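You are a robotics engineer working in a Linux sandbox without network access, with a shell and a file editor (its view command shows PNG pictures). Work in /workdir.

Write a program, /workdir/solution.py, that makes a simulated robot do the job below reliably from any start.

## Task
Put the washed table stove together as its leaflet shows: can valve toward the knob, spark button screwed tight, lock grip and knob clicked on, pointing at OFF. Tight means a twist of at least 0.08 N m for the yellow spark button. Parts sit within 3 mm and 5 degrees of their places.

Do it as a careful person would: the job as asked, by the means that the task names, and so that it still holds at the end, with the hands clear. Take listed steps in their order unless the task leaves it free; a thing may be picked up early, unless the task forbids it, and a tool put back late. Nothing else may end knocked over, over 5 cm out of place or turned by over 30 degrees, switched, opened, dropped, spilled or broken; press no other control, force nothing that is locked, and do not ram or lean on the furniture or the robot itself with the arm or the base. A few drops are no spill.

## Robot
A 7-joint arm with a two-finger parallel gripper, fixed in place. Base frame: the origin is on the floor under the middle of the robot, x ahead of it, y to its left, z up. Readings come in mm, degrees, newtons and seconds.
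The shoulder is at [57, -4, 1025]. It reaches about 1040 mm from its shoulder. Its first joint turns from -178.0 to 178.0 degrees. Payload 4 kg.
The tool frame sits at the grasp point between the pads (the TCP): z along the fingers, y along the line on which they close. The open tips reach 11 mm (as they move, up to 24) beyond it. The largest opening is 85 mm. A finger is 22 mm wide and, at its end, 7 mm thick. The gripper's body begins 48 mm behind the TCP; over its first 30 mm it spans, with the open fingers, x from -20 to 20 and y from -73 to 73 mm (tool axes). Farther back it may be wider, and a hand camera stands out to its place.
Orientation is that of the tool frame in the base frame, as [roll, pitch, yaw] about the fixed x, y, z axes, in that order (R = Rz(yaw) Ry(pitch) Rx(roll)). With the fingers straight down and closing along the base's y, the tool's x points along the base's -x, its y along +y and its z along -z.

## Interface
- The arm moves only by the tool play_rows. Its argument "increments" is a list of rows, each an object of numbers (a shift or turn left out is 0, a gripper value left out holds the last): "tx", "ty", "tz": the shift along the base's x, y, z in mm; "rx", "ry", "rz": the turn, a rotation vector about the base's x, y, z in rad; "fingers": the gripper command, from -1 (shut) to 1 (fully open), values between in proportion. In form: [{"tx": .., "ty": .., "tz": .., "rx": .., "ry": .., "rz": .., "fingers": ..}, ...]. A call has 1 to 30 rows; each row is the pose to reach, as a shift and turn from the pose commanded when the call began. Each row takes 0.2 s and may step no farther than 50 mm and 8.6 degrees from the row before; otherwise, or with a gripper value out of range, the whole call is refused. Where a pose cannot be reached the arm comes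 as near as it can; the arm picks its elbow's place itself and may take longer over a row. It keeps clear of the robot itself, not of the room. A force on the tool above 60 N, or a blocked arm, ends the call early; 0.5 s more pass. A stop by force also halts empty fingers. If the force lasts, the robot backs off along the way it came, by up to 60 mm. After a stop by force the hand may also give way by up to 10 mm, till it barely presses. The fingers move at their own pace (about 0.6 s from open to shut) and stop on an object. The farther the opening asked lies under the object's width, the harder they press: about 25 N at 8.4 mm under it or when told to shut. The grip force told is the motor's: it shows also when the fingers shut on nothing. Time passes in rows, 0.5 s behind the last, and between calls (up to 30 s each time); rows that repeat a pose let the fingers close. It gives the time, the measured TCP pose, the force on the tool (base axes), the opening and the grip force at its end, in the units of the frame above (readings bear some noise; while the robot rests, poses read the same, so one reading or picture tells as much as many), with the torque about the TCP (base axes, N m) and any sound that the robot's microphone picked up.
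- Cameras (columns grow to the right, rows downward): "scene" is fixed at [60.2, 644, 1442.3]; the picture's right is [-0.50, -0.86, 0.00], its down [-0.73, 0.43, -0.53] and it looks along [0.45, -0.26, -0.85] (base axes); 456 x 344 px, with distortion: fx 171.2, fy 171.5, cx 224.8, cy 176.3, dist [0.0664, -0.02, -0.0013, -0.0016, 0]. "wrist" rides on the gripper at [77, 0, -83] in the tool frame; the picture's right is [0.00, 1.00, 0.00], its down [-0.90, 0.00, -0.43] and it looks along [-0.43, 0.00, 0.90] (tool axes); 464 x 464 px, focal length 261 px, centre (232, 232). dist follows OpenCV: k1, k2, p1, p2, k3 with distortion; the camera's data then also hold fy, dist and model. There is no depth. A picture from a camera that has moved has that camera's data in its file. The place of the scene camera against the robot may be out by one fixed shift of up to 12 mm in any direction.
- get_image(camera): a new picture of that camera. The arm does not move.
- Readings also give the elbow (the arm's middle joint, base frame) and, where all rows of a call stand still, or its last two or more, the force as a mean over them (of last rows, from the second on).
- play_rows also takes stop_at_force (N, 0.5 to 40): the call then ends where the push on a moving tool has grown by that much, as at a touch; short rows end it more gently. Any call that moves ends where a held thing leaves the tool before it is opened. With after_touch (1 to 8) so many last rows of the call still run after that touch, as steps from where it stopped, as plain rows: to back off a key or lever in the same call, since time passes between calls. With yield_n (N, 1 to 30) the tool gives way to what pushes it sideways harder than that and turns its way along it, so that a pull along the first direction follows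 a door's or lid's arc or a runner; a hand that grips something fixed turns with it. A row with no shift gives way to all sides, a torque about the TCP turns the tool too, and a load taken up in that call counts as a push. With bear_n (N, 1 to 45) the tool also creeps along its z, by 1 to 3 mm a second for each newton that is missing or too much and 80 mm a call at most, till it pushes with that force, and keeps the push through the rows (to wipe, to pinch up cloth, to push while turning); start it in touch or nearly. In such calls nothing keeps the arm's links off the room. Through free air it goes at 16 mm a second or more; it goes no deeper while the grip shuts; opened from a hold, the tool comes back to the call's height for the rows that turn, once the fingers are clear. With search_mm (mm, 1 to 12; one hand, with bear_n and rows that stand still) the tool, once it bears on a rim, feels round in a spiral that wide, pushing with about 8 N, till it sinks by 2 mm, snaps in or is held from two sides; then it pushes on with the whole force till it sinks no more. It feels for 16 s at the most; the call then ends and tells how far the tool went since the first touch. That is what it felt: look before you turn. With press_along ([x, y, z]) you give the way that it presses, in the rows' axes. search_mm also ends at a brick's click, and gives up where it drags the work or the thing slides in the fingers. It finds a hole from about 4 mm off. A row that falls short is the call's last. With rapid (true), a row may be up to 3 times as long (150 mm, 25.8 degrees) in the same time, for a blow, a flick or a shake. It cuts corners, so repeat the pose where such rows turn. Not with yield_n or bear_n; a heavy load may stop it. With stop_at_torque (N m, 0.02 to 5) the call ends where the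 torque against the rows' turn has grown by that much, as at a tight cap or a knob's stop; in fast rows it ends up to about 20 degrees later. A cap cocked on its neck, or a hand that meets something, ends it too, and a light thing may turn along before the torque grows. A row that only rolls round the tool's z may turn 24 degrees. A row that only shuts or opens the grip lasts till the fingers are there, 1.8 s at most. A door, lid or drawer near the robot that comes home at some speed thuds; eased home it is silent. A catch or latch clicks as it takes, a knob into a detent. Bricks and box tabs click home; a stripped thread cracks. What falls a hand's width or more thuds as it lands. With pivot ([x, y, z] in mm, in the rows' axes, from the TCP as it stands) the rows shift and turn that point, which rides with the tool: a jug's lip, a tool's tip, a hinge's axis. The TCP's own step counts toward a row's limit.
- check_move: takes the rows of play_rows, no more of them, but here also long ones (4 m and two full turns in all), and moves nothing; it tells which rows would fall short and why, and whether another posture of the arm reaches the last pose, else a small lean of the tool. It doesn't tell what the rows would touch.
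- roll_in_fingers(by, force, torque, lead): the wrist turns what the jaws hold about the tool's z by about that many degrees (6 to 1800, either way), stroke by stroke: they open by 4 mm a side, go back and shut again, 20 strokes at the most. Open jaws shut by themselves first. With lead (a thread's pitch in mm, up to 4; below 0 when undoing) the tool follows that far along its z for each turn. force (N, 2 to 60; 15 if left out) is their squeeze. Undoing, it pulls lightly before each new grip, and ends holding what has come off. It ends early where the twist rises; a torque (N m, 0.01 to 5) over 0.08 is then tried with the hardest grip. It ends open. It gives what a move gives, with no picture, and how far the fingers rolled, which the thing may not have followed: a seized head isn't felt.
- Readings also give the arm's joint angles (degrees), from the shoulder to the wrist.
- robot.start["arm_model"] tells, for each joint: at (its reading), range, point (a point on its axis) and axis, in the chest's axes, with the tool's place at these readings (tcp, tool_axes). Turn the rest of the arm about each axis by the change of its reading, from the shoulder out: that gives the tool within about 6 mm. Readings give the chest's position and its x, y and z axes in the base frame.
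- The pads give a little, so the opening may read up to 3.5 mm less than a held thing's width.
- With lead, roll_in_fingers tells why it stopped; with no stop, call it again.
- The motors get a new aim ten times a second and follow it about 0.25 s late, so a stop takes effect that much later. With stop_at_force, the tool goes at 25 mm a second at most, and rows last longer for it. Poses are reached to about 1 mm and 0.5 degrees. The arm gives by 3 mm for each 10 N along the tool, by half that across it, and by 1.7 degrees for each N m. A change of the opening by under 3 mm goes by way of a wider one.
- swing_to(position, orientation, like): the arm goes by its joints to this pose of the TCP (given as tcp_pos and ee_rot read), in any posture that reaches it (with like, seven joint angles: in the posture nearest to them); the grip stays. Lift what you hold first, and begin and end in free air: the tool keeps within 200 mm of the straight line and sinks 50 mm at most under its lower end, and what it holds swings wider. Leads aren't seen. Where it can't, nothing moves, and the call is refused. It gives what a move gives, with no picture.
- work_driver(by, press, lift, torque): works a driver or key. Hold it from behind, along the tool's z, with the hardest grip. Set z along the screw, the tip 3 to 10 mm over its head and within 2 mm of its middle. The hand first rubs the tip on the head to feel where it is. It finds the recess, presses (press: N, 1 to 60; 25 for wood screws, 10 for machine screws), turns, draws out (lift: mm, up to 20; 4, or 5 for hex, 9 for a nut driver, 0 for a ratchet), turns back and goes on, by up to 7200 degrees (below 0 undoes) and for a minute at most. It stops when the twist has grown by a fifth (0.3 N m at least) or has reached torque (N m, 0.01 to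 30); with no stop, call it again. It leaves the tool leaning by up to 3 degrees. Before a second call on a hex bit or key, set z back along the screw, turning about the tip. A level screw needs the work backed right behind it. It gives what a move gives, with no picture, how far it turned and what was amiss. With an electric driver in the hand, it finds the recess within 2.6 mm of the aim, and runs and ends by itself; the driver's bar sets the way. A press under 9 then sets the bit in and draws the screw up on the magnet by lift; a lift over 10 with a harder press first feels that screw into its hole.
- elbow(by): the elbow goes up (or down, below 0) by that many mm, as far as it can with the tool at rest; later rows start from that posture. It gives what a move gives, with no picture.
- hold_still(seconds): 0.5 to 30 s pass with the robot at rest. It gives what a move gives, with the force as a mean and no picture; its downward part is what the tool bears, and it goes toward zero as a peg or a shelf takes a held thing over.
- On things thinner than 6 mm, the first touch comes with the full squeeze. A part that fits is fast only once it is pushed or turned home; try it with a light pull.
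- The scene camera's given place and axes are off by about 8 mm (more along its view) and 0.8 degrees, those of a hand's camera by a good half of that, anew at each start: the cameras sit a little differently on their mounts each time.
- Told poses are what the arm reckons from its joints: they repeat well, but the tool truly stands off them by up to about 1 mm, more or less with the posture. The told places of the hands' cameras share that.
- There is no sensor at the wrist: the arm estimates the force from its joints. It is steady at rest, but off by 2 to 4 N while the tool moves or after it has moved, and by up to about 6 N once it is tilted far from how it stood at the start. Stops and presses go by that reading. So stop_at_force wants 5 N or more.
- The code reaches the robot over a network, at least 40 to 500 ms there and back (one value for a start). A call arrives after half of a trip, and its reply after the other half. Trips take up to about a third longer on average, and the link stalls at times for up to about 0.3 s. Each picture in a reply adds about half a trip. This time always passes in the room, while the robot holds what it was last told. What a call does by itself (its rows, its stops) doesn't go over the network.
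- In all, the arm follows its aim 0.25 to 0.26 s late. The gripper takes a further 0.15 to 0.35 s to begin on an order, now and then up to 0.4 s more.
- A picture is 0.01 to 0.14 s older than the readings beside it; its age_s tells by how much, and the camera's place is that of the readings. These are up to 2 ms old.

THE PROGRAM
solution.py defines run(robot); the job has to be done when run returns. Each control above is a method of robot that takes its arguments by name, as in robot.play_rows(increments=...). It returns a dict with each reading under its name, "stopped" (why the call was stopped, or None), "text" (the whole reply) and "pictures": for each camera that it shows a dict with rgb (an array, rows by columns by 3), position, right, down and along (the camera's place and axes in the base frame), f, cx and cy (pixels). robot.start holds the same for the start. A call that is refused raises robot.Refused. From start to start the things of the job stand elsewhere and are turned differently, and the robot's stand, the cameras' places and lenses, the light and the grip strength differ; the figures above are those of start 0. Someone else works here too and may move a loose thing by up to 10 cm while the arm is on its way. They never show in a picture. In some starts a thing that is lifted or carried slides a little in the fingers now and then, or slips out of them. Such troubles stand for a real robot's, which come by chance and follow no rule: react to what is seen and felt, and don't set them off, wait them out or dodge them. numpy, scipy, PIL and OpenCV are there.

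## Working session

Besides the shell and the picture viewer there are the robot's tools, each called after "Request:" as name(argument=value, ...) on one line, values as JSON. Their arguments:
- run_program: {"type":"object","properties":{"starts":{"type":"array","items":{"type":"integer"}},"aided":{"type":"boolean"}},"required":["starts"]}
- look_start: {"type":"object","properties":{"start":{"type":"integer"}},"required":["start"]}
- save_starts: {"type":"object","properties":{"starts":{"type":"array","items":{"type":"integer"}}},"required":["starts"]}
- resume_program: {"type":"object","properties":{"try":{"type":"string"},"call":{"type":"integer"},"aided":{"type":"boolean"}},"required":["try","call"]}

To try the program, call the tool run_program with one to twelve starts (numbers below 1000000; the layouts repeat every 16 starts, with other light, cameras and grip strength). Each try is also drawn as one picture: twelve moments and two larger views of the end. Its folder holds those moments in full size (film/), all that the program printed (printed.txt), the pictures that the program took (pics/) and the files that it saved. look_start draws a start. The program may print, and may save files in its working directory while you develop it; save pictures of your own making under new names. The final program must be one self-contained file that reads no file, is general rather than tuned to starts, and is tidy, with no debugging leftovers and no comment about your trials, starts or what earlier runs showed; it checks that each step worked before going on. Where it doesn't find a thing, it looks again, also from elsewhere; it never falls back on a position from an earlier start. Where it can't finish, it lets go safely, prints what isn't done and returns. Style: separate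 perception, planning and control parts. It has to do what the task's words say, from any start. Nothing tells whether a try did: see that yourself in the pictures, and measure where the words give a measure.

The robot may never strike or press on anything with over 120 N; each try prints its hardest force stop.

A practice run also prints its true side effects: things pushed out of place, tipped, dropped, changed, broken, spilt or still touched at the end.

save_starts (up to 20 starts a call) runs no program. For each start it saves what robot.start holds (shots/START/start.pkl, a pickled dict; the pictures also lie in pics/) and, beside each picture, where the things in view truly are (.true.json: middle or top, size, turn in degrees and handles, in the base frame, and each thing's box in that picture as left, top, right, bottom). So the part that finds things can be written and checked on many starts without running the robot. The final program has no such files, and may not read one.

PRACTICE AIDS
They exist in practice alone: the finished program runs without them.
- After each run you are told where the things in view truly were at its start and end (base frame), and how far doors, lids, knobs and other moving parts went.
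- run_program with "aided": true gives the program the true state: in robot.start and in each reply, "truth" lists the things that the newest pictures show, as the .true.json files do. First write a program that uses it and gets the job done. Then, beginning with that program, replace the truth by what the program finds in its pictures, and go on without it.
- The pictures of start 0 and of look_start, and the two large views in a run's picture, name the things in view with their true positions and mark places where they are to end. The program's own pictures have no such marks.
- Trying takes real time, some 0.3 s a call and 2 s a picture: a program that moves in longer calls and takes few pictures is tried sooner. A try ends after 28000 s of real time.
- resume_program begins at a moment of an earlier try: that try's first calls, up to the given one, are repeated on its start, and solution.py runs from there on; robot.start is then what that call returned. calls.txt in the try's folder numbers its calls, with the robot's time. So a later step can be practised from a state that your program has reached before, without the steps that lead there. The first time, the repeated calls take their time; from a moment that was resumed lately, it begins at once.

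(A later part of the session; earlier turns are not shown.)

```bash
cd /workdir && cat src/h_job.py src/y_pack.txt; cat mk.py
```

```text
SURVEY = [(220, -20), (470, -20), (470, -210), (340, -260), (220, -210), (85, -260), (-50, -210), (-185, -260),
          (-320, -210), (-320, -20)]
HOPS = [(0, 0), (1.2, 0), (-1.2, 0), (0, 1.1), (0, -1.1), (2.4, 0), (-2.4, 0), (1.2, 1.1), (-1.2, -1.1), (1.2, -1.1),
        (-1.2, 1.1), (0, 2.2), (0, -2.2)]
STEPS = [PAN, HEAD, CAP, RING, SUPPORT, CRADLE, CAN, COVER, BATTERY, BUTTON, LOCK, KNOB]
HELD_BY = {PAN: HEAD, HEAD: CAP, CRADLE: CAN, CAN: COVER, BATTERY: BUTTON, BUTTON: BUTTON}


class Job:
    def __init__(self, robot):
        self.hand, self.arm = Hand(robot), Arm(robot.start)
        self.world = self.planner = self.plan = None

    # ---- moving about

    def glide(self, goal):
        poses = crossing(self.arm, self.hand.pose, self.hand.joints[6], goal, 38)
        self.hand.play(through([self.arm.within_reach(pose) for pose in poses]))

    def straighten(self, drift=20):
        """Swings the elbow back upright, in steps so small that the tool stays where it is."""
        pose, joints = self.hand.pose, self.hand.joints
        if abs(wrap(joints[2])) > drift:
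            for share in np.linspace(0, 1, int(abs(wrap(joints[2])) / 28) + 2)[1:]:
                if not self.hand.swing(pose, joints + share * wrap(self.arm.joints(pose) - joints)):
                    return

    def travel(self, goal, opening=None):
        """Goes to the lowest clear pose above the goal."""
        hand, widest = self.hand, max(self.hand.opening, opening or 0)
        goal = self.planner.above(goal, widest)
        for drift in (25, 0, 0):
            self.straighten(drift)
            hand.follow(self.planner.route(hand.pose, hand.joints[6], goal, widest), opening)
            if gap(hand.pose, goal) < 8 and angle_between(hand.pose, goal) < 3:
                return self.straighten()
        raise Trouble("the arm fell short")

    def rise(self):
        """Draws the hand clear of what is round it, gently at first."""
        hand, world = self.hand, self.world
        way = UP if world.load else self.planner.way_out(hand.pose, hand.opening, world.all_but())[0]
        first = shift(*(way * (15 if way is UP else 35))) @ hand.pose
        if hand.play(between(hand.pose, first, 4), stop_at_force=25) and world.load:
            raise Trouble("it is stuck")
        hand.follow(through([hand.pose, self.planner.above(first, hand.opening)], 25))

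    # ---- looking

    def look(self):
        return self.world.adopt(self.hand.view())

    def look_at_load(self):
        world, view = self.world, self.look()
        world.load.follow(view, world.hiders(self.hand.pose[:3, 3]))
        return world.adopt(view)

    def look_round(self, point, distance=280):
        views = []
        for side, lean in ((-25, 10), (0, 45), (25, 10)):
            self.travel(self.arm.viewpoint(point, distance, side, lean=lean), 85)
            views.append(self.look())
        return views

    def glimpses(self):
        """Views of the stove with its rough pose: first from where the scene camera shows red, then from all round."""
        places = [reddest_place(self.hand.view("scene"))]
        places += [carry(turn(z=bearing), (550, 0, TABLE_GUESS)) for bearing in (0, 50, 100, -50, -100)]
        for near in places:
            for distance in (370, 400, 340):
                if near is not None:
                    pose = self.arm.viewpoint(near, distance)
                    if not self.hand.swing(pose, self.arm.joints(pose)):
                        self.glide(pose)
                    view = self.hand.view()
                    near = reddest_place(view)
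                    if near is not None and (case := find_case(view, near)) is not None:
                        yield view, case

    def find_stove(self):
        """Locates the stove and calibrates the hand's camera on it; returns the views."""
        for first, case in self.glimpses():
            views = [first]
            for distance, side, roll, lean in ((300, 30, 0, 25), (230, 0, 100, 0), (230, 0, -100, 0), (300, -30, 0, 25)):
                self.glide(self.arm.viewpoint(carry(case, (0, -20, 60)), distance, side, roll, lean))
                views.append(self.hand.view())
            if calibration := calibrate(views, case):
                self.world = World(*calibration)
                self.planner = Planner(self.arm, self.world)
                return [self.world.adopt(view) for view in views]
        raise Failure("the stove is not to be found")

    def survey(self):
        views = self.find_stove()
        world = self.world
        for x, y in SURVEY:
            self.glide(self.arm.viewpoint(carry(world.case.pose, (x, y, 0)), 370))
            views.append(self.look())
        self.hand.camera, self.hand.bias = reconcile(views)
        world.take_stock(views)
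        world.map_obstacles(views)
        world.things += [Thing(kind, world.case.pose, lost=True) for kind in STEPS
                         for _ in range(LOOSE[kind] - sum(thing.kind is kind for thing in world.things))]
        for thing in world.things:
            if thing.lost:
                with contextlib.suppress(Trouble, Failure):
                    self.seek(thing)
                world.map_obstacles(views)

    def look_past_load(self):
        """Views from where the load hides least of the stove."""
        world, start, view, views = self.world, self.hand.pose, self.look(), []
        steps = [np.array([x, y, 110.0]) for x, y in itertools.product(range(-210, 211, 70), repeat=2)]
        steps = [step for step in steps if self.arm.strain(shift(*step) @ start) < 1
                 and world.over_table(start[:3, 3] + step, 30)]
        steps.sort(key=lambda step: -world.shown(world.case, view, step))
        while steps and len(views) < 3:
            self.travel(shift(*steps[0]) @ start)
            views.append(self.look_at_load())
            steps = [step for step in steps if np.linalg.norm(step - steps[0]) > 90]
        return views or [view]

    def find_stove_again(self):
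        world = self.world
        for distance in (330, 400):
            views = self.look_past_load() if world.load else self.look_round(world.case.middle, distance)
            if world.refit(world.case, views, 5, (1, 1, 0, 0, 0, 0.3)) or world.recover_case(views):
                return
        raise Trouble("the stove is not in sight")

    def recover(self, views, point):
        """Searches the views for each lost thing, the largest first."""
        world = self.world
        for thing in sorted((thing for thing in world.things if thing.lost), key=lambda thing: -thing.kind.radius):
            seats = seats_for(thing.kind, world, 1) if thing.kind in self.due()[:1] else []
            if world.recover(thing, views, point, [seated(seat) for seat in seats]):
                thing.seat = next((seat for seat in seats if thing.kind.fits(thing.pose, seated(seat))), None)

    def review(self, point, distance=280):
        """Looks afresh at what is round a point, and searches there for what is no longer where it was."""
        world, point = self.world, np.r_[point[:2], self.world.table + 40]
        views = self.look_round(point, distance)
        if world.in_sight(world.case, views) and not world.refit(world.case, views, 5, (1, 1, 0, 0, 0, 0.3)):
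            self.find_stove_again()
        self.recover(views, point)
        fitted = [thing.kind for thing in world.things if thing.seat]
        moved = [thing for thing in world.near(point, 130, world.case)
                 if not (thing.seat and HELD_BY.get(thing.kind) in fitted) and world.in_sight(thing, views)
                 and not (world.sits(thing, seated(thing.seat), views) if thing.seat else world.refit(thing, views))]
        for thing in moved:
            thing.lost, thing.seat = True, None
        if moved:
            self.recover(views, point)

    def seek(self, thing):
        """Searches the table for a lost thing, from where it was last seen outward."""
        places = [carry(self.world.case.pose, (x, y, 0)) for x, y in SURVEY + [(-75, 0), (75, 0)]]
        places.sort(key=lambda place: np.linalg.norm(place - thing.middle))
        for distance, place in itertools.product((280, 220), places):
            self.review(place, distance)
            if not thing.lost:
                return
        raise Failure(f"the {thing.kind.name} is not to be found")

    # ---- handling

    def pick(self, plan):
        hand, world, thing, grip = self.hand, self.world, plan.thing, plan.grip
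        way = self.planner.way_out(thing.pose @ grip.tool, grip.wide, world.all_but())[0]

        def hovering(height):
            tool, top = thing.pose @ grip.tool, carry(thing.pose, thing.kind.corners)[:, 2].max()
            lowest = carry(tool, (0, 0, tip_reach(grip.wide)))[2] - 11 * np.hypot(*tool[:2, 2])
            return shift(*(way * (top + height - lowest) / way[2])) @ tool

        self.travel(hovering(12), grip.wide)
        for height in (12, 6):
            view = self.look()
            if world.in_sight(thing, [view]) and not world.refit(thing, [view]) and not thing.doubted:
                thing.doubted = True
                raise Trouble("it is not where it was")
            hand.move(hovering(height))
        tool, thing.doubted = thing.pose @ grip.tool, False
        if hand.feel(tool, 4, way) or not hand.grip(grip.width):
            self.planner.failed.append(tool)
            world.phantoms += [thing.middle] * (hand.opening < 1)
            hand.open(grip.wide)
            raise Trouble("the fingers did not get hold of it")
        view = self.look()
        world.refit(thing, [view], 5, (0.3, 0.3, 0.02, 0.1, 0.1, 0.5) if world.rested(thing.kind, thing.pose) is not None
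                    else (1, 1, 0.7, 2, 2, 2))
        world.load = Load(thing, carry(inverse(grip.tool), grip.touch), view)
        self.rise()

    def tool_at(self, seat, height, aside=(0, 0)):
        """The pose that holds the load so far above its seat, and so far along and across the pads."""
        tool = seated(seat, height) @ inverse(self.world.load.held)
        across = unit(tool[:3, 1] * [1, 1, 0])
        return shift(*(aside[0] * np.cross([0, 0, 1], across) + aside[1] * across)) @ tool

    def sight_seat(self, seat, views, anchor):
        """Follows the stove and the bearer of the seat; returns False if the newest view denies the stove's place."""
        world = self.world
        world.place(world.case, anchor)
        shown = [world.shown(world.case, view) for view in views]
        if shown[-1] > 30 and not world.refit(world.case, views[-1:], 4, (0.3, 0.3, 0, 0, 0, 0.1), 0.0):
            return False
        if sum(shown) > 150:
            world.refit(world.case, views, 5, (0.3, 0.3, 0, 0, 0, 0.1))
        else:
            world.refit(world.case, views, 0, (0.1, 0.1, 0, 0, 0, 0.03))
        if seat.host is not world.case:
            world.refit(seat.host, views, 3, (0.3, 0.3, 0, 0, 0, 0.2), 0.4)
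        return True

    def approach(self, seat, sure=False):
        """Brings the load right over its seat."""
        self.travel(self.tool_at(seat, seat.entry + 15))
        views, anchor = [], self.world.case.pose
        for height in (seat.entry + 12, seat.entry + 4):
            views.append(self.look_at_load())
            if seat.host and not self.sight_seat(seat, views, anchor) and not sure:
                self.rise()
                self.find_stove_again()
                return self.approach(seat, True)
            self.hand.move(self.tool_at(seat, height))

    def insert(self, plan, hops):
        """Sinks the load into its seat, a little aside each time that it meets a rim; returns whether it is in."""
        hand, load, seat, kind = self.hand, self.world.load, plan.seat, plan.thing.kind
        clicks = seat.host and kind in (LOCK, KNOB)
        for k, aside in enumerate(hops):
            if k:
                raised = shift(z=self.tool_at(seat, seat.entry + 8)[2, 3] - hand.pose[2, 3]) @ hand.pose
                hand.play(between(hand.pose, raised, 10) + between(raised, self.tool_at(seat, seat.entry + 4, aside), 2))
            hand.sounds.clear()
            hand.feel(self.tool_at(seat, plan.drop or (-6 if clicks else -2), aside), 1.5)
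            self.look_at_load()
            short = (carry(hand.pose @ load.held, kind.corners) - carry(seated(seat, plan.drop), kind.corners))[:, 2].max()
            if "snap" in hand.sounds if clicks else short < seat.caught:
                return True
        return False

    def put(self, plan):
        hand, world, seat = self.hand, self.world, plan.seat
        self.approach(seat)
        if not self.insert(plan, HOPS[:5]):
            self.rise()
            self.find_stove_again()
            self.approach(seat, True)
            if not self.insert(plan, HOPS):
                raise Trouble("it does not go in")
        hand.open(plan.grip.loose)
        plan.thing.pose, world.load = seated(seat), None
        if plan.thing.kind is BUTTON and seat.host:
            self.screw(plan)
        self.rise()
        hand.open(85)
        if plan.thing.kind is CAN and seat.host:
            self.centre(plan)

    def centre(self, plan):
        """Pinches the can again if it has dropped askew into its cradle, and draws it to the middle."""
        hand, world, can = self.hand, self.world, plan.thing
        for _ in range(3):
            views = [self.look()]
            world.refit(world.case, views, 5, (0.5, 0.5, 0, 0, 0, 0.2), 0.5)
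            place, tool = seated(plan.seat), seated(plan.seat, plan.drop) @ plan.grip.tool
            if not world.refit(can, views, 6, (2, 2, 0.3, 0.3, 0.3, 0.5)) or CAN.astray(can.pose, place)[0] < 1.2:
                return
            start = shift(*(place[:3, 2] * ((can.middle - carry(place, CAN.middle)) @ place[:3, 2]))) @ tool
            self.travel(start, plan.grip.loose)
            if not hand.feel(start, 4) and hand.grip(plan.grip.width):
                hand.move(tool)
                hand.move(tool)
            hand.open(plan.grip.loose)
            can.pose = place
            self.rise()
            hand.open(85)

    def screw(self, plan):
        """Screws the button tight; undoes it again if it jams early or never gets tight."""
        hand, rolled = self.hand, 0
        for tips in (81, 79.5, 78.5, 78.5, 78.5):
            hand.open(plan.grip.loose + 4)
            hand.move(flat(*plan.thing.pose[:2, 3], self.world.table + tips + tip_reach(plan.grip.width),
                           yaw_of(hand.pose) + 180) @ DOWN)
            stopped = hand.call("roll_in_fingers", by=800, force=25, torque=0.15, lead=1.5)
            rolled += hand.reading["fingers rolled"]
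            if stopped and hand.reading["fingers rolled"] < 60 and rolled > 500:
                return
        hand.call("roll_in_fingers", by=-1800, force=25, lead=-1.5)
        hand.open(plan.grip.loose)
        raise Trouble("it does not screw in")

    def check(self, plan):
        """Notes the part as fitted if a picture shows it in its seat; the button has shown that by getting tight."""
        world, thing, seat, views = self.world, plan.thing, plan.seat, [self.look()]
        world.refit(world.case, views, 5, (0.5, 0.5, 0, 0, 0, 0.2), 0.5)
        if world.sits(thing, seated(seat), views) and "pop" not in self.hand.sounds or thing.kind is BUTTON:
            thing.seat = seat

    def let_go(self):
        """Sets a held part down in a free place, and draws the hand clear."""
        hand, world, plan = self.hand, self.world, self.plan
        if world.load and hand.held_width:
            back = plan._replace(seat=Seat(None, plan.thing.pose, 0, np.inf), drop=0)
            for choice in (self.planner.aside(plan.thing, plan.grip._replace(tool=inverse(world.load.held))), back):
                if choice and hand.held_width:
                    with contextlib.suppress(Trouble):
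                        self.rise()
                        self.put(choice)
        if world.load and hand.held_width:
            level = (plan.thing.middle - carry(hand.pose @ world.load.held, plan.thing.kind.middle))[:2]
            hand.play(between(hand.pose, shift(*level) @ hand.pose, 5), stop_at_force=8.0)
            hand.feel(shift(z=world.table - hand.pose[2, 3]) @ hand.pose, 5)
        if world.load:
            plan.thing.pose, plan.thing.lost, world.load = hand.pose @ world.load.held, True, None
        hand.open(max(plan.grip.loose, hand.opening))
        self.rise()

    # ---- the job

    def due(self):
        """The kinds of which a part is still to be fitted, in the leaflet's order."""
        if not self.world or not self.world.things:
            return STEPS
        return [kind for kind in STEPS if any(thing.kind is kind and not thing.seat for thing in self.world.things)]

    def attempt(self, kind):
        """Tries to bring a part of this kind to its seat or nearer to it; an unfinished plan is cleared up first."""
        things = [thing for thing in self.world.things if thing.kind is kind and not thing.seat]
        if self.plan:
            self.let_go()
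            point, self.plan = self.plan.thing.middle, None
            self.review(point)
        elif any(thing.lost for thing in things):
            self.seek(next(thing for thing in things if thing.lost))
        elif plan := self.planner.next_move(kind):
            self.plan = plan
            self.pick(plan)
            self.put(plan)
            self.plan = None
            if plan.seat.host:
                self.check(plan)
            if not plan.thing.seat:
                plan.thing.lost = True
                self.review(plan.thing.middle)
        else:
            things[0].lost = True
            self.review(things[0].middle)

    def assemble(self):
        attempts = Counter()
        while self.due():
            kind = self.due()[0]
            attempts[kind] += 1
            if attempts[kind] > 12 + 4 * LOOSE[kind]:
                raise Failure(f"the {kind.name} could not be fitted")
            try:
                self.attempt(kind)
                if not self.due():
                    self.review(self.world.case.middle)
            except Trouble as trouble:
                print(f"{kind.name}: {trouble}")


def run(robot):
    job = Job(robot)
    try:
        job.survey()
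        job.assemble()
    except (Trouble, Failure) as reason:
        print(f"Giving up: {reason}.")
        with contextlib.suppress(Trouble):
            if job.plan:
                job.let_go()
    print("Not fitted: " + ", ".join(kind.name for kind in job.due()) if job.due() else "The stove is put together.")
import pickle, io, zlib, base64, time, traceback, resource
KEY={'pan':PAN,'burner head':HEAD,'burner cap':CAP,'wind ring':RING,'pot support':SUPPORT,'cradle':CRADLE,'gas can':CAN,'can cover':COVER,'battery':BATTERY,'spark':BUTTON,'lock grip':LOCK,'gas knob':KNOB,'stove case':CASE,'drying':STAND}
KINDS={k.name:k for k in KEY.values()}
def twist_of(p): return np.r_[p[:3,3],rotation_vector(p)]
def pack(obj,**outer):
    names={id(v):k for k,v in globals().items() if isinstance(v,Kind) or k in('Thing','World','Load','Job','Hand','Arm','Planner','Seat','Grip','Plan','Shape')}
    names={i:k for i,k in names.items() if k[0].isupper()}; names.update({id(v):k for k,v in outer.items() if v is not None})
    class P(pickle.Pickler):
        def persistent_id(s,o): return names.get(id(o))
    f=io.BytesIO(); P(f).dump(obj); return zlib.compress(f.getvalue())
def unpack(b,**outer):
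    class U(pickle.Unpickler):
        def persistent_load(s,k): return outer[k] if k in outer else globals().get(k)
    return U(io.BytesIO(zlib.decompress(b))).load()
# mk.py final | mk.py dev [drops=0.3] [resume=RUN:CALL] : builds solution.py
import sys,glob,pickle,base64,zlib
a=sys.argv[1:]; o=dict(x.split('=') for x in a[1:])
s=''.join(open(f).read() for f in sorted(glob.glob('/workdir/src/[a-x]_*.py')))
if a[0]!='final':
    d=open('/workdir/src/z_debug.py').read().replace('DROPS=0.0','DROPS='+o.get('drops','0.0'))
    if 'resume' in o:
        run,call=o['resume'].split(':'); D=pickle.load(open(glob.glob(f'/workdir/runs/{run}*')[0]+'/shots.pkl','rb'))
        c=max(k for k in D['states'] if k<=int(call)); print('resume at call',c)
        d=d.replace('RESUME=None','RESUME='+repr(base64.b64encode(zlib.compress(pickle.dumps((c,D['room'],D['states'][c]))))))
    s+='\n\n# development only\n'+open('/workdir/src/y_pack.txt').read()+d
compile(s,'solution.py','exec'); open('/workdir/solution.py','w').write(s); print(s.count('\n'),'lines')
```

```bash
cd /workdir && cat src/z_debug.py | cut -c1-260; cat tmp/pl.py tmp/why.py tmp/t27.py tmp/t28.py tmp/sub.py lg.sh
```

```text
np.set_printoptions(precision=1, suppress=True, linewidth=220)
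RESUME=None
DROPS=0.0
LIMIT=1300
LOG=dict(calls=0,shots=[],truth=None,job=None,tag='',states={},skip=[],t0=time.time(),drop=None,dropped=Counter())
_print=print
LOGF=open('log.txt','w')
def print(*a,**k):
    if 'file' in k: return
    s=' '.join(map(str,a)); LOGF.write(s+'\n'); LOGF.flush()
    if s[:1] in 'abcdefghijklmnopqrstuvwxyz' or s[:4] in('Givi','Not ','The ','FAIL','EXC ','FORC'): _print(f"#{LOG['calls']}",s[:110])
def r1(x): return np.round(np.array(x,float),1).tolist()
def r2(x): return np.round(np.array(x,float),2).tolist()
def wrapm(cls,name):
    def deco(f):
        old=getattr(cls,name); setattr(cls,name,lambda self,*a,**k: f(old,self,*a,**k))
    return deco
class Spy:
    def __init__(s,robot): s.r=robot; s.start=robot.start; s.Refused=robot.Refused
    def __getattr__(s,name):
        def f(**a):
            if LOG['calls']>LIMIT or time.time()-LOG['t0']>4200: raise RuntimeError('limit')
            try: d=getattr(s.r,name)(**a)
            except s.r.Refused as e: print(' REFUSED',name,str(e)[:300],LOG['job'].hand.reading['joint angles'],{k:r1(v) for k,v in a.items() if k!='increments'}); raise
            LOG['calls']+=1
            if name=='get_image': LOG['truth']=d.get('truth'); return d
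            extra={k:v for k,v in d.items() if k not in('t','tcp_pos','ee_rot','wrist_force','moment','width','finger_force','joint angles','elbow',"joints allow a turn about the tool's z of",'stopped','text','pictures','truth','chest position','chest axes','m
            print(f" #{LOG['calls']} {name[:5]}{len(a.get('increments',[])) or ''} t={d['t']:.0f} z={d['tcp_pos'][2]:.1f} F={np.array(d['wrist_force'])} w={d['width']}/{d['finger_force']} q3={d['joint angles'][2]:.0f} q7={d['joint angles'][6]:.0f}",(d['stopped
            return d
        return f
@wrapm(Hand,'view')
def _(old,self,camera='wrist'):
    v=old(self,camera); w=LOG['job'].world
    LOG['shots'].append(dict(call=LOG['calls'],camera=camera,tag=LOG['tag'],truth=LOG['truth'],tool=v.tool,told=v.told,opening=self.opening,world=w and pack(w,room=w.room)))
    print(f" #{LOG['calls']} pic"); return v
def truth_of(kind,mid):
    c=[t for t in LOG['truth'] or [] for k,K in KEY.items() if k in t['name'] and K is kind]
    return min(c,key=lambda t:np.linalg.norm(mid-t['centre'])) if c else None
def err(kind,pose):
    c=carry(pose,kind.corners); mid=carry(pose,kind.middle); t=truth_of(kind,mid)
    return f"err {r1(mid-t['centre'])} tilt {tilt_of(pose):.1f}/{t['tilt']}" if t else f"tilt {tilt_of(pose):.1f}"
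GOT=[]; _settle=settle
def settle(*a,**k):
    r=_settle(*a,**k); GOT.append(r); del GOT[:-400]; return r
@wrapm(World,'refit')
def _(old,self,thing,views,*a,**k):
    p=thing.pose; r=old(self,thing,views,*a,**k)
    print('   refit' if r else '   REFIT',thing.kind.name,r,r2(GOT[-1][1]),r1(twist_of(inverse(p)@GOT[-1][0])),err(thing.kind,thing.pose)); return r
@wrapm(World,'sits')
def _(old,self,thing,seat,views):
    r=old(self,thing,seat,views)
    print('   sits' if r else '   SITS',thing.kind.name,r,*[f"{r2(l)} {r1(thing.kind.astray(p,seat))}" for p,l in GOT[-2:]],err(thing.kind,seat)); return r
@wrapm(World,'seen_through')
def _(old,self,thing,pose,views):
    r=old(self,thing,pose,views)
    if r: print('   SEEN THROUGH',thing.kind.name,err(thing.kind,pose))
    return r
EX=[]
@wrapm(World,'examine')
def _(old,self,*a):
    r=old(self,*a); EX.append(r); return r
@wrapm(World,'recover')
def _(old,self,thing,views,point,seats):
    EX.clear(); GOT.clear(); t=time.process_time(); r=old(self,thing,views,point,seats)
    print('   RECOVER',thing.kind.name,r,f'{time.process_time()-t:.0f}s','seats',[round(l.strict,2) for p,l in GOT[:len(seats)]],[(round(float(l),2),int(tilt_of(p))) for l,p in sorted(EX,key=lambda e:-e[0])[:6]],'at',r1(carry(inverse(self.case.pose),thing.midd
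@wrapm(World,'recover_case')
def _(old,self,views):
    p=self.case.pose; r=old(self,views); print('   RECOVER case',r,r1(twist_of(inverse(p)@self.case.pose)),err(CASE,self.case.pose)); return r
FIT=[]
@wrapm(Load,'fit')
def _(old,self,*a):
    r=old(self,*a); FIT.append(r); return r
@wrapm(Load,'follow')
def _(old,self,view,hiders):
    FIT.clear(); h=self.held; old(self,view,hiders); k=self.thing.kind; plan=LOG['job'].plan; pose=view.tool@self.held
    far=any(self.held is f[1] for f in FIT[2:])
    print('   SLID' if far else '   held',f'n={len(self.imprint.points)} {max(f[0] for f in FIT[:2]):.2f}/{max(f[0] for f in FIT[2:]):.2f}',r1(carry(self.held,k.middle)-carry(h,k.middle)),f'{angle_between(h,self.held):.1f}deg','over seat',r1(carry(pose,k.middl
@wrapm(Planner,'next_move')
def _(old,self,kind):
    t=time.process_time(); p=old(self,kind); t=time.process_time()-t
    if p:
        a,b=p.thing.pose@p.grip.tool,seated(p.seat,p.drop)@p.grip.tool
        print(f"PLAN #{LOG['calls']} {p.thing.kind.name} {t:.0f}s cost {p.cost:.1f} grip {p.grip.cost:.1f} w{p.grip.width}/{p.grip.wide} lean {180-tilt_of(a):.0f}>{180-tilt_of(b):.0f} tilt {tilt_of(p.thing.pose):.0f}>{tilt_of(seated(p.seat)):.0f} drop {p.drop}
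        LOG['drop']=None
        if RNG.random()<DROPS*0.3**LOG['dropped'][kind]: LOG['drop']=RNG.choice(['start','mid','end'])
    else: print(f"PLAN #{LOG['calls']} {kind.name} {t:.0f}s NONE")
    return p
@wrapm(Hand,'follow')
def _(old,self,poses,opening=None):
    if LOG['drop'] and self.held_width and LOG['job'].world.load and (LOG['drop']=='start' or LOG.get('travel')):
        n=len(poses) if LOG['drop']!='mid' else max(1,int(len(poses)*RNG.random())); old(self,poses[:n],opening)
        p=self.pose; self.play(between(p,p@turn(y=RNG.uniform(-14,14)))); print('FORCED DROP',LOG['tag'],LOG['drop']); LOG['drop']=None; LOG['dropped'][LOG['job'].plan.thing.kind]+=1
        self.open(min(85,self.opening+8)); self.play([self.pose]*3,0)
        if self.opening>1.5: self.open(85)
        raise Trouble('it slipped out of the fingers')
    return old(self,poses,opening)
@wrapm(Job,'travel')
def _(old,self,*a):
    LOG['travel']=True
    try: return old(self,*a)
    finally: LOG['travel']=False
@wrapm(Job,'due')
def _(old,self): return [k for k in old(self) if k not in LOG['skip']]
@wrapm(Job,'attempt')
def _(old,self,kind):
    LOG['tag']=kind.name; LOG['states'][LOG['calls']]=pack(self,robot=self.hand.robot,room=self.world.room,reading=self.hand.reading); return old(self,kind)
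for name in ('review','seek','let_go','find_stove_again','centre'):
    @wrapm(Job,name)
    def _(old,self,*a,name=name): print(f"  {name.upper()} #{LOG['calls']}"); return old(self,*a)
@wrapm(Job,'insert')
def _(old,self,plan,hops):
    c=LOG['calls']; r=old(self,plan,hops); print('  insert' if r and LOG['calls']-c<4 else '  INSERT',plan.thing.kind.name,r,LOG['calls']-c,'calls'); return r
def run(robot):
    global RNG
    RNG=np.random.default_rng(int(abs(sum(robot.start['tcp_pos']))*10)+int(np.asarray(robot.start['pictures']['wrist']['rgb']).sum()) if robot.start.get('pictures') else 1)
    spy=Spy(robot)
    try:
        if RESUME:
            LOG['calls'],room,b=pickle.loads(zlib.decompress(base64.b64decode(RESUME)))
            job=LOG['job']=unpack(b,robot=spy,room=room.astype(float),reading=robot.start)
        else:
            job=LOG['job']=Job(spy); job.survey(); w=job.world
            print('MOUNT',twist_of(w.mount),'case',twist_of(w.case.pose),'bias',r2(job.hand.bias[:3,3]),'lost',[t.kind.name for t in w.things if t.lost])
        while job.due():
            try: job.assemble()
            except Failure as e:
                print('FAILED',e); LOG['skip'].append(job.due()[0])
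                if job.plan: job.let_go(); job.plan=None
                if len(LOG['skip'])>1 or LOG['skip'][0] in(PAN,HEAD): break
    except Exception:
        print(traceback.format_exc().replace('\n','\n  ')); print('EXC ',LOG['tag'],traceback.format_exc().strip().split('\n')[-1][:200])
    print('end: cpu',round(time.process_time()),'wall',round(time.time()-LOG['t0']),'rss',resource.getrusage(resource.RUSAGE_SELF).ru_maxrss//1024)
    w=LOG['job'].world
    pickle.dump(dict(shots=LOG['shots'],states=LOG['states'],last=w and pack(w,room=w.room),room=w and w.room is not None and np.clip(w.room,-100,100).astype(np.int8)),open('shots.pkl','wb'))
# pl.py run call : top view of the believed world, and the planner's answer
from dev2 import *
import time
def top(W,extra=(),span=(-400,600,-330,170),sc=1.2,fn='/workdir/tmp/v.png'):
    x0,x1,y0,y1=span; im=np.full((int((y1-y0)*sc),int((x1-x0)*sc),3),255,np.uint8); B=inverse(W.case.pose)
    px=lambda p:np.rint(np.c_[(p[:,0]-x0)*sc,(y1-p[:,1])*sc]).astype(np.int32)
    if W.room is not None:
        g=np.array([[x,y,50] for x in range(x0,x1,6) for y in range(y0,y1,6)],float); w=carry(W.case.pose,g)
        x,y,z=carry(inverse(W.corner),w).T; idx=np.clip(np.array([0*z,y/3,x/3]).astype(int),0,np.array(W.room.shape)[:,None]-1); r=W.room[tuple(idx)]
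        for q in px(g[r<0]): cv2.circle(im,tuple(q.tolist()),2,(180,180,255),-1)
        for q in px(g[(W.ground[:,:2]@w[:,:2].T+W.ground[:,2:]).max(0)>0]): cv2.circle(im,tuple(q.tolist()),1,(200,200,200),-1)
    for th in [W.case]+W.things:
        for c in th.kind.shape.corners: cv2.polylines(im,[cv2.convexHull(px(carry(B@th.pose,c)))],True,(0,0,255) if th.lost else (0,0,0),1)
    for shape,pose,col in extra:
        for c in shape.corners: cv2.polylines(im,[cv2.convexHull(px(carry(B@pose,c)))],True,col,1)
    if fn: cv2.imwrite(fn,im)
    return im
def say(p,W):
    if not p: return 'NONE'
    a,b=p.thing.pose@p.grip.tool,seated(p.seat,p.drop)@p.grip.tool
    return f"{p.thing.kind.name} cost {p.cost:.1f} grip {p.grip.cost:.1f} w{p.grip.width}/{p.grip.wide} lean {180-tilt_of(a):.0f}>{180-tilt_of(b):.0f} tilt {tilt_of(p.thing.pose):.0f}>{tilt_of(seated(p.seat)):.0f} drop {p.drop} {'' if p.seat.host else 'TO TABLE'} {r1(carry(inverse(W.case.pose),p.thing.middle))}>{r1(carry(inverse(W.case.pose)@seated(p.seat),p.thing.kind.middle))}"
def load(run,call):
    R=Run(run); J=R.job(int(call)); return R,J,J.world,J.planner
if __name__=='__main__':
    R,J,W,P=load(*sys.argv[1:3]); kind=KEY[sys.argv[3]] if len(sys.argv)>3 else J.due()[0]; t=time.time(); p=P.next_move(kind); print(say(p,W),round(time.time()-t))
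    print('shoulder',r1(carry(inverse(W.case.pose),J.arm.shoulder)))
    top(W,[(hand_bulk(round(p.grip.wide))[0],p.thing.pose@p.grip.tool,(0,160,0)),(hand_bulk(round(p.grip.loose))[0],seated(p.seat,p.drop)@p.grip.tool,(255,0,0))] if p else [])
# why.py run call kind : where the grips get lost
from pl import *
R,J,W,P=load(*sys.argv[1:3]); kind=KEY[sys.argv[3]]; th=next(t for t in W.things if t.kind is kind and not t.seat); seats=seats_for(kind,W)
print('dist',np.linalg.norm(th.middle[:2]-J.arm.shoulder[:2]),'pose in stove',r2(inverse(W.case.pose)@th.pose)[:3])
G=[g for g in grips_for(kind,tilt_of(th.pose)>1) if th.pose[2]@g.tool[:,2]<-0.3]; print('grips',len(G))
ok=[(g,P.strain(th.pose@g.tool,50)) for g in G]; ok=[(g,s) for g,s in ok if s<np.inf]; print('reach',len(ok))
rows=[]
for g,s in ok:
  for g in (g,g._replace(wide=min(g.width+8,85))):
    t=th.pose@g.tool; rows.append((g,s,P.table_risk(t,g),P.clearance(t,g.wide,[th]),P.clearance(t,g.wide,W.all_but(th)),P.way_out(t,g.wide,W.all_but())[1],P.pick_risk(th,g)))
print('table',sum(r[2]<np.inf for r in rows),'self',sum(r[3]>=.2 for r in rows),'others',sum(r[4]>=.5 for r in rows),'way',sum(r[5]>0 for r in rows),'all',sum(r[6]<np.inf for r in rows))
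rows.sort(key=lambda r:(r[0].cost+r[1]+r[6],-min(r[3:6])))
for g,*x in rows[:int(os.environ.get('N',8))]: print(g.width,g.wide,round(g.cost,1),'strain,table,self,others,way,risk',r1(x),'lean',round(180-tilt_of(th.pose@g.tool)),'upright lean',round(180-tilt_of(g.tool)),r1(carry(g.tool,(0,0,tip_reach(g.width)))))
g=rows[0][0]; top(W,[(hand_bulk(round(g.wide))[0],th.pose@g.tool,(0,160,0))],span=(-400,600,-330,260),sc=1.0)
from pl import *
R,J,W,P=load('019_start47',246); th=next(t for t in W.things if t.kind is SUPPORT and not t.seat); seats=seats_for(SUPPORT,W)
print(len(seats),[np.linalg.norm(seated(s)[:2,3]-J.arm.shoulder[:2]) for s in seats], np.linalg.norm(th.middle[:2]-J.arm.shoulder[:2]),r2(th.pose))
G=[g for g in grips_for(SUPPORT,True) if th.pose[2]@g.tool[:,2]<-0.3]; print(len(G))
ok=[(g,P.strain(th.pose@g.tool,50)) for g in G]; ok=[(g,s) for g,s in ok if s<np.inf]; print('reach',len(ok))
ok=[(g,s,P.pick_risk(th,g)) for g,s in ok]; ok=[o for o in ok if o[2]<np.inf]; print('pick',len(ok))
for g,s,r in sorted(ok,key=lambda o:o[0].cost+o[1]+o[2])[:40:2]: print(g.width,round(g.cost,1),round(s,1),round(r,1),'lean',round(180-tilt_of(th.pose@g.tool)),'upright lean',round(180-tilt_of(g.tool)),r1(carry(g.tool,(0,0,tip_reach(g.width)))))
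for spot in P.spare_spots(th):
    st=P.stages(th,seats,spot); print(r1(carry(inverse(W.case.pose),spot[:3,3])),len(st),Counter(round(tilt_of(s.pose)) for s in st),say(P.choose(th,st,20.),W))
top(W)
# height of the load's lowest point over the table along each recorded carry
from pl import *
ims=[]
for d in sorted(glob.glob('/workdir/runs/01[89]*')):
    R=Run(os.path.basename(d)); Ws=[x['world'] and unpack(x['world'],room=R.room) for x in R.S]; A=R.job(9999).arm
    for i in range(len(Ws)-1):
        if Ws[i] and not Ws[i].load and Ws[i+1].load:
            W=Ws[i+1]; P=Planner(A,W); op=R.S[i]['opening']; k=W.load.thing.kind
            a=P.above(shift(z=15)@R.S[i]['tool'],op); b=R.S[i+1]['tool']; rows=P.route(a,A.joints(a)[6],b,op)
            h=[carry(p@W.load.held,k.corners)[:,2].min()-W.table for p in rows]
            if max(h)>150:
                lev=crossing(A,a,A.joints(a)[6],b,23); rm=[W.room_for(carry(p,P.bulk(op))) for p in lev]
                print(d[-2:],k.name,int(max(h)),np.array(rm).astype(int)); j=int(np.argmin(rm))
                ims.append(top(W,[(hand_bulk(round(op))[0],lev[j],(0,160,0)),(k.shape,lev[j]@W.load.held,(255,0,0))],span=(-450,600,-330,300),sc=0.42,fn=None))
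sheet(ims[:9],3)
def sub(p,a,b):
    p='/workdir/src/'+p; s=open(p).read(); assert s.count(a)==1,(p,a[:80],s.count(a)); open(p,'w').write(s.replace(a,b))
def cut(p,a,b,new):
    "replaces from marker a up to (not including) marker b"
    p='/workdir/src/'+p; s=open(p).read(); assert s.count(a)==1,(p,a,s.count(a)); i=s.index(a); j=s.index(b,i) if b else len(s); open(p,'w').write(s[:i]+new+s[j:])
#!/bin/bash
# lg.sh run [from to]: events, or all lines between two calls
f=$(ls -d /workdir/runs/$1* | head -1)/log.txt
if [ -n "$2" ]; then awk -v a=$2 -v b=$3 '/^ #[0-9]+/{n=substr($1,2)+0} n>=a&&n<=b' $f | cut -c1-${W:-190}
else grep -v "^ #\|^   [a-z]\|^  insert\|REFIT burner head False .0.0" $f | uniq | sed 's/np.float64//g' | cut -c1-${W:-190}; fi
```

```bash
cd /workdir && cat tmp/dev2.py tmp/judge.py | cut -c1-240; cp -r src tmp/src_ctx6; ls runs | tail -30
```

```text
import pickle,sys,os,glob,json
for f in sorted(glob.glob('/workdir/src/[a-x]_*.py'))+['/workdir/src/y_pack.txt']: exec(open(f).read())
np.set_printoptions(precision=2,suppress=True,linewidth=200)
def r1(x): return np.round(np.array(x,float),1).tolist()
def r2(x): return np.round(np.array(x,float),2).tolist()
class Run:
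    def __init__(s,name):
        s.dir=glob.glob(f'/workdir/runs/{name}*')[0]; s.D=pickle.load(open(s.dir+'/shots.pkl','rb')); s.S=s.D['shots']
        s.files=sorted((f for f in glob.glob(s.dir+'/pics/*.png') if not os.path.basename(f).startswith('000')),key=lambda f:int(os.path.basename(f).split('_')[0]))
        s.idx={x['call']:i for i,x in enumerate(s.S)}; s.room=None if s.D['room'] is None or s.D['room'] is False else s.D['room'].astype(float)
        s.calls=list(s.idx)
    def pic(s,call):
        f=s.files[s.idx[call]]; d=json.load(open(f[:-4]+'.json')); d['rgb']=cv2.imread(f)[:,:,::-1].copy()
        assert np.abs(np.array(d['position'])-s.S[s.idx[call]]['told'][:3,3]).max()<0.3
        return d
    def world(s,call,after=False):
        i=s.idx[call]+after; b=s.S[i]['world'] if i<len(s.S) else s.D['last']
        if b is None: b=next(x['world'] for x in s.S if x['world'])
        return unpack(b,room=s.room)
    def view(s,call,W=None):
        x=s.S[s.idx[call]]; v=View(s.pic(call),x['tool'],x['opening']); v.truth=x['truth']
        return (W or s.world(call)).adopt(v) if x['camera']=='wrist' else v
    def job(s,call):
        return unpack(s.D['states'][max(k for k in s.D['states'] if k<=call)],room=s.room)
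def sheet(ims,cols,fn='/workdir/tmp/v.png'):
    ims=list(ims)
    while len(ims)%cols: ims.append(ims[0]*0)
    cv2.imwrite(fn,np.vstack([np.hstack(ims[i:i+cols]) for i in range(0,len(ims),cols)]))
def draw(v,items,size=464,crop=(232,232,232),label='',hiders=None):
    cx,cy,r=crop; sc=size/(2*r); M=np.array([[sc,0,-(cx-r)*sc],[0,sc,-(cy-r)*sc]])
    im=cv2.warpAffine((255*(v.colour[:,:,::-1]/255)**.6).astype(np.uint8),M,(size,size),flags=cv2.INTER_CUBIC)
    for kind,pose in items:
        h=[(k.shape,p) for k,p in items if p is not pose and gap(p,pose)<300]
        for q in Trace(v,v.camera,kind.shape,pose,h,1).pixels:
            cv2.circle(im,tuple(((M@[*q,1])*16).astype(int).tolist()),14,(255,255,0) if kind is CASE else (255,0,255) if kind is SUPPORT else (0,255,0),-1,cv2.LINE_AA,4)
    cv2.putText(im,label,(5,16),0,0.5,(0,255,255),1); return im
def truth_of(v,kind,mid):
    c=[t for t in v.truth or [] for k,K in KEY.items() if k in t['name'] and K is kind]
    return min(c,key=lambda t:np.linalg.norm(mid-t['centre'])) if c else None
# judge.py run-prefix : last truth of each part in the stove frame against the nominal seats (aided runs)
from dev2 import *
for d in sorted(glob.glob(f'/workdir/runs/{sys.argv[1]}*')):
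    R=Run(os.path.basename(d)); W=unpack(R.D['last'],room=R.room); out=[]
    last={}
    for x in R.S:
        for t in x['truth'] or []: last[t['name'],t.get('id',t.get('key',''))]=t
    C=W.case.pose
    for th in W.things:
        if not th.seat: continue
        host={CAP:shift(*BURNER_AT,DECK),RING:shift(*BURNER_AT,DECK)}.get(th.kind)
        if th.kind is SUPPORT: host=next(t for t in W.things if t.kind is PAN).seat.pose
        want=C@(host if host is not None else np.eye(4))@th.seat.pose; mid=carry(want,th.kind.middle); best=None
        for x in R.S:
            for t in x['truth'] or []:
                if any(k in t['name'] and K is th.kind for k,K in KEY.items()) and np.linalg.norm(mid-t['centre'])<25: best=t
        if not best: out.append(th.kind.name[-5:]+':?'); continue
        e=C[:3,:3].T@(np.array(best['centre'])-mid); dy=wrap(best['yaw']-yaw_of(want),th.kind.period) if th.kind.period else 0
        out.append(f"{th.kind.name[-4:]}({e[0]:.1f},{e[1]:.1f},{e[2]:.1f}|{best['tilt']-tilt_of(want):.0f},{dy:.0f})"+('!' if np.linalg.norm(e)>2.2 or abs(dy)>3 else ''))
    print(d[-7:],' '.join(out).replace('-0.0','0').replace('0.0','0').replace('-0,','0,').replace('-0)','0)'))
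015_start8
016_start1
016_start2
016_start3
016_start4
017_start2
018_start16
018_start17
018_start19
018_start21
018_start22
018_start23
018_start25
018_start26
018_start27
018_start28
018_start29
018_start31
019_start32
019_start33
019_start34
019_start35
019_start36
019_start37
019_start39
019_start40
019_start41
019_start44
019_start46
019_start47
```

```bash
cd /workdir/tmp && export OMP_NUM_THREADS=1 && timeout 500 python judge.py 019
```

```text
start32 ring(-0.5,-1.2,0.6|0,0) tton(-0.8,0.3,0.1|0,0)  pan(-1.2,-2.0,0.2|0,0)!  cap(-0.6,0.2,0.1|0,0) port(-1.7,-0.9,0.6|0,0) port(-2.1,-1.7,0.6|0,0)! grip(-0.6,-0.9,0.3|0,0) port(-0.9,-0.8,0.6|0,-1) knob(-0.9,-0.1,0.4|0,89)! port(-2.3,-1.1,0.6|0,0)! over(-0.8,0.4,-0.4|0,0) tery(0,-0.3,-0.1|0,0)  can(-0.7,-2.5,-0.2|0,0)! head(-0.6,0.2,0.3|0,0) adle(-0.7,-1.0,0|0,0)
start33 tton(-0.6,-0.4,-1.1|0,0) knob(-0.7,-0.6,-0.9|0,91)! ring(-1.3,-2.5,-0.6|0,0)!  cap(0.1,0.3,-1.1|0,0) port(-1.2,-2.6,-0.6|0,0)! port(-0.7,-1.8,-0.6|0,-1) grip(-1.1,-0.9,-0.9|0,0) port(-2.0,-1.8,-0.6|0,0)!  pan(-0.6,-1.9,-1.0|0,0)! over(-1.1,-0.5,-1.6|0,0) head(-0.6,-0.4,-1.0|0,0)  can(-1.8,0.2,-1.4|0,0)! port(-2.1,-1.9,-0.6|0,-1)! adle(-1.8,0.2,-1.3|0,1)! tery(0.1,-1.1,-1.4|0,0)
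start34  pan(-1.5,-2.4,0.4|0,0)! head(-1.5,-2.4,0.5|0,0)! adle(-0.2,-0.6,0.2|0,0)
start35 tton(-1.2,-0.7,0.2|0,0) ring(-2.9,-1.4,0.7|0,0)!  cap(-1.5,-1.4,0.2|0,0) knob(-1.3,-0.3,0.5|0,90)!  pan(-2.9,-1.4,0.3|0,1)! head(-1.5,-1.4,0.4|0,0) port(-4.0,-1.6,0.7|0,0)! port(-2.4,-1.8,0.7|0,1)! port(-3.3,-1.8,0.7|0,1)! port(-3.1,-0.2,0.7|0,1)! grip(-0.7,-1.2,0.4|0,0) over(-2.2,0.2,-0.3|0,0)!  can(-1.5,0.9,-1.1|1,0) adle(-0.1,-0.5,0.1|0,1)
start36  cap(1.0,-2.0,-0.1|0,0)! ring(-0.4,-2.1,0.4|0,0) port(-0.8,-0.8,0.4|0,1) tton(1.1,-1.5,-0.1|0,0) knob(0.3,-1.5,0.1|0,90)! port(-1.3,-1.1,0.4|0,1) over(0,-0.3,-0.6|0,0) head(1.0,-2.0,0|0,0)! grip(0.5,-1.8,0.1|0,0)  pan(0.3,-1.3,0|0,1) port(-0.2,-2.3,0.4|0,1)!  can(0.1,-1.8,-0.4|0,0) adle(0.8,-1.0,-0.3|0,0) tery(1.1,-1.5,-0.4|0,0)
start37 ring(1.9,0.2,0.8|0,0) tton(-0.4,-0.2,0.3|0,0)  cap(0.5,0.2,0.3|0,0)  pan(0.5,0.2,0.4|0,0) knob(0.2,-0.2,0.5|0,90)! port(0.4,1.6,0.8|0,0) port(0.6,0.1,0.8|0,-1) port(0.6,0.2,0.8|0,-1) over(0.4,-1.3,-0.2|0,0) port(-0.3,0.8,0.8|0,0) tery(1.0,-0.2,0|0,0) adle(1.1,0.9,0.1|0,0) head(1.2,-0.5,0.4|0,0) grip(0.9,-0.2,0.5|0,0)  can(1.1,0.8,0|0,0)
start39 ring(-0.7,-0.6,0.5|0,0)  cap(1.4,0.2,0|0,0) head(0.7,-0.5,0.2|0,0)  pan(0,0.2,0.1|0,0) port(-0.1,-0.1,0.5|0,0) grip(0.9,0,0.2|0,0) tton(1.4,0.7,0|0,0) port(0.1,-1.0,0.5|0,0) knob(1.3,0.5,0.3|0,91)! port(-0.4,-0.7,0.5|0,0) port(0.5,-0.4,0.5|0,0) adle(1.8,0.2,-0.1|0,0)  can(1.8,1.5,-0.3|1,0)! tery(2.2,0.1,-0.2|0,0)
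start40 ring(-0.8,1.0,0.6|0,0) tton(-0.4,-0.3,0.1|0,0)  pan(-0.8,1.0,0.2|0,-1)  cap(-0.8,-0.5,0.1|0,0) head(-0.8,-0.5,0.2|0,0) port(-0.2,0.3,0.6|0,-1) knob(-1.1,-0.5,0.3|0,89)! port(-0.7,0.8,0.6|0,0) over(-1.1,-0.7,-0.4|0,-1) port(-1.4,0.3,0.6|0,0) grip(-1.0,-0.2,0.3|0,0) port(-0.2,1.6,0.6|0,0)  can(-1.8,-0.1,-0.2|0,0) adle(-1.7,1.4,-0.1|0,0)! tery(-0.4,-0.3,-0.2|0,0)
start41  cap(-1.3,-0.6,0.5|0,0) tton(-0.5,-0.8,0.5|0,0)  pan(-1.3,-0.6,0.6|0,0) ring(-2.7,-0.4,1.0|0,0)! port(-2.3,-0.4,1.0|0,0)! port(-2.6,-0.9,1.0|0,0)! port(-2.0,0.6,1.0|0,0)! head(-0.7,-1.3,0.7|0,0) tery(-0.5,-0.8,0.3|0,0) over(-2.1,0.3,0|0,0) knob(-0.8,0,0.8|0,90)! grip(-0.9,-0.2,0.7|0,0) port(-2.4,0.1,1.0|0,0)! adle(-0.7,0.2,0.4|0,-1)  can(-1.5,-0.5,0.2|0,0)
start44  cap(-0.4,2.0,-0.8|0,0) ring(0.3,-0.1,-0.3|0,0)  pan(1.0,0.6,-0.7|0,0) tton(-0.2,0.7,-0.8|0,0) head(0.3,1.3,-0.6|0,0) port(0.8,0.4,-0.3|0,-1) port(1.2,0.8,-0.3|0,-1) port(0.8,0.8,-0.3|0,0) port(0.5,-0.4,-0.3|0,-1) tery(-0.2,0.7,-1.0|0,0) over(-1.1,1.4,-1.3|0,0)! adle(-0.4,2.2,-0.9|0,0)!
start46  cap(0.3,-0.5,1.0|0,0) port(0.7,-0.1,1.5|0,0) ring(0.3,-1.9,1.5|0,0)! knob(0.1,-1.8,1.2|0,89)! tton(0.2,-0.5,1.0|0,0) over(0.2,-1.0,0.5|0,0)  pan(0.3,-0.5,1.1|0,0) grip(0.1,-0.8,1.2|0,0) port(0.7,-2.3,1.5|0,0)! port(-0.1,-1.4,1.5|0,0) port(-0.2,-0.9,1.5|0,0)  can(0.2,0.4,0.7|0,0) adle(0.2,0.4,0.8|0,0) tery(0.2,-0.5,0.7|0,0) head(0.3,-1.9,1.1|0,0)!
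start47 ring(-1.7,-1.2,0.8|0,0)! port(-1.4,-0.6,0.8|0,0) port(-1.1,-1.5,0.8|0,-1)  cap(0.6,0.8,0.3|0,0)  pan(-0.3,-1.3,0.4|0,0) head(-0.2,0.1,0.5|0,0) port(-2.3,-0.8,0.8|0,0)!
```

View /workdir/tmp/v.png

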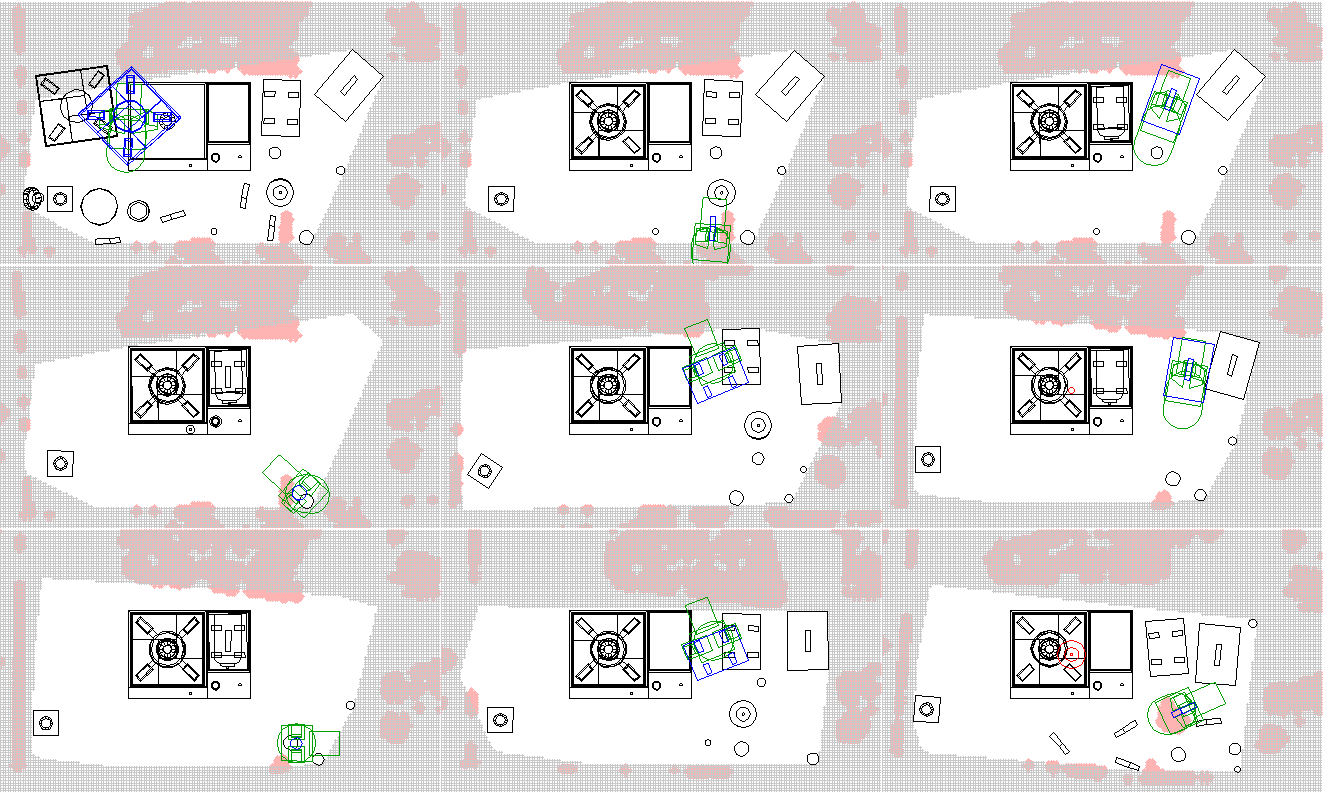

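```bash
cd /workdir && W=150 ./lg.sh 019_start44 | grep -n "fell short" | head -5; grep -n "fell short" runs/019_start44/log.txt | head -3; n=$(grep -n "fell short" runs/019_start44/log.txt | head -1 | cut -d: -f1); sed -n "$((n-14)),$((n+1))p" runs/019_start44/log.txt | cut -c1-260
```

```text
59:gas can: the arm fell short
74:gas can: the arm fell short
89:gas can: the arm fell short
104:gas can: the arm fell short
119:gas can: the arm fell short
696:gas can: the arm fell short
785:gas can: the arm fell short
874:gas can: the arm fell short
   RECOVER gas can False 3s seats [np.float64(0.0)] [(0.0, 7), (0.0, 7), (0.0, 7), (0.0, 47), (0.0, 59), (-0.02, 115)] at [93.8, 32.0, 44.3] err [-0.7, -1.2, 1.1] tilt 89.9/90
   refit gas knob True [0.78, 1.0] [0.0, -0.2, 0.0, 0.0, 0.0, -0.2] err [-0.1, -1.3, 1.0] tilt 0.0/0
  REVIEW #428
 #429 play_13 t=754 z=939.2 F=[ 2.   1.3 -2.3] w=85.1/0.0 q3=38 q7=-6  
 #430 swing t=756 z=939.0 F=[ 1.5  2.  -3.1] w=85.1/0.0 q3=18 q7=-13  
 #431 swing t=757 z=938.4 F=[ 1.   2.7 -2.4] w=85.1/0.0 q3=1 q7=-19  
 #432 pic
 #433 play_10 t=760 z=954.0 F=[-0.1  3.1 -1.8] w=85.1/0.0 q3=-12 q7=-8  
 #434 pic
 #435 play_11 t=763 z=947.3 F=[-2.4 -4.4  9.6] w=85.1/0.1 q3=-22 q7=11  
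 #436 swing t=764 z=947.8 F=[-4.6  1.1  1.5] w=85.5/0.0 q3=0 q7=18  
 #437 play_6 t=766 z=948.3 F=[-1.2 -4.9 10.9] w=85.5/0.2 q3=-0 q7=19  
 #438 swing t=767 z=949.0 F=[-3.7  1.7  2.7] w=85.5/0.0 q3=-0 q7=19  
 #439 play_6 t=769 z=946.9 F=[-3.5 -5.2 10.4] w=85.1/0.0 q3=-1 q7=18  
gas can: the arm fell short
  SEEK #439
```

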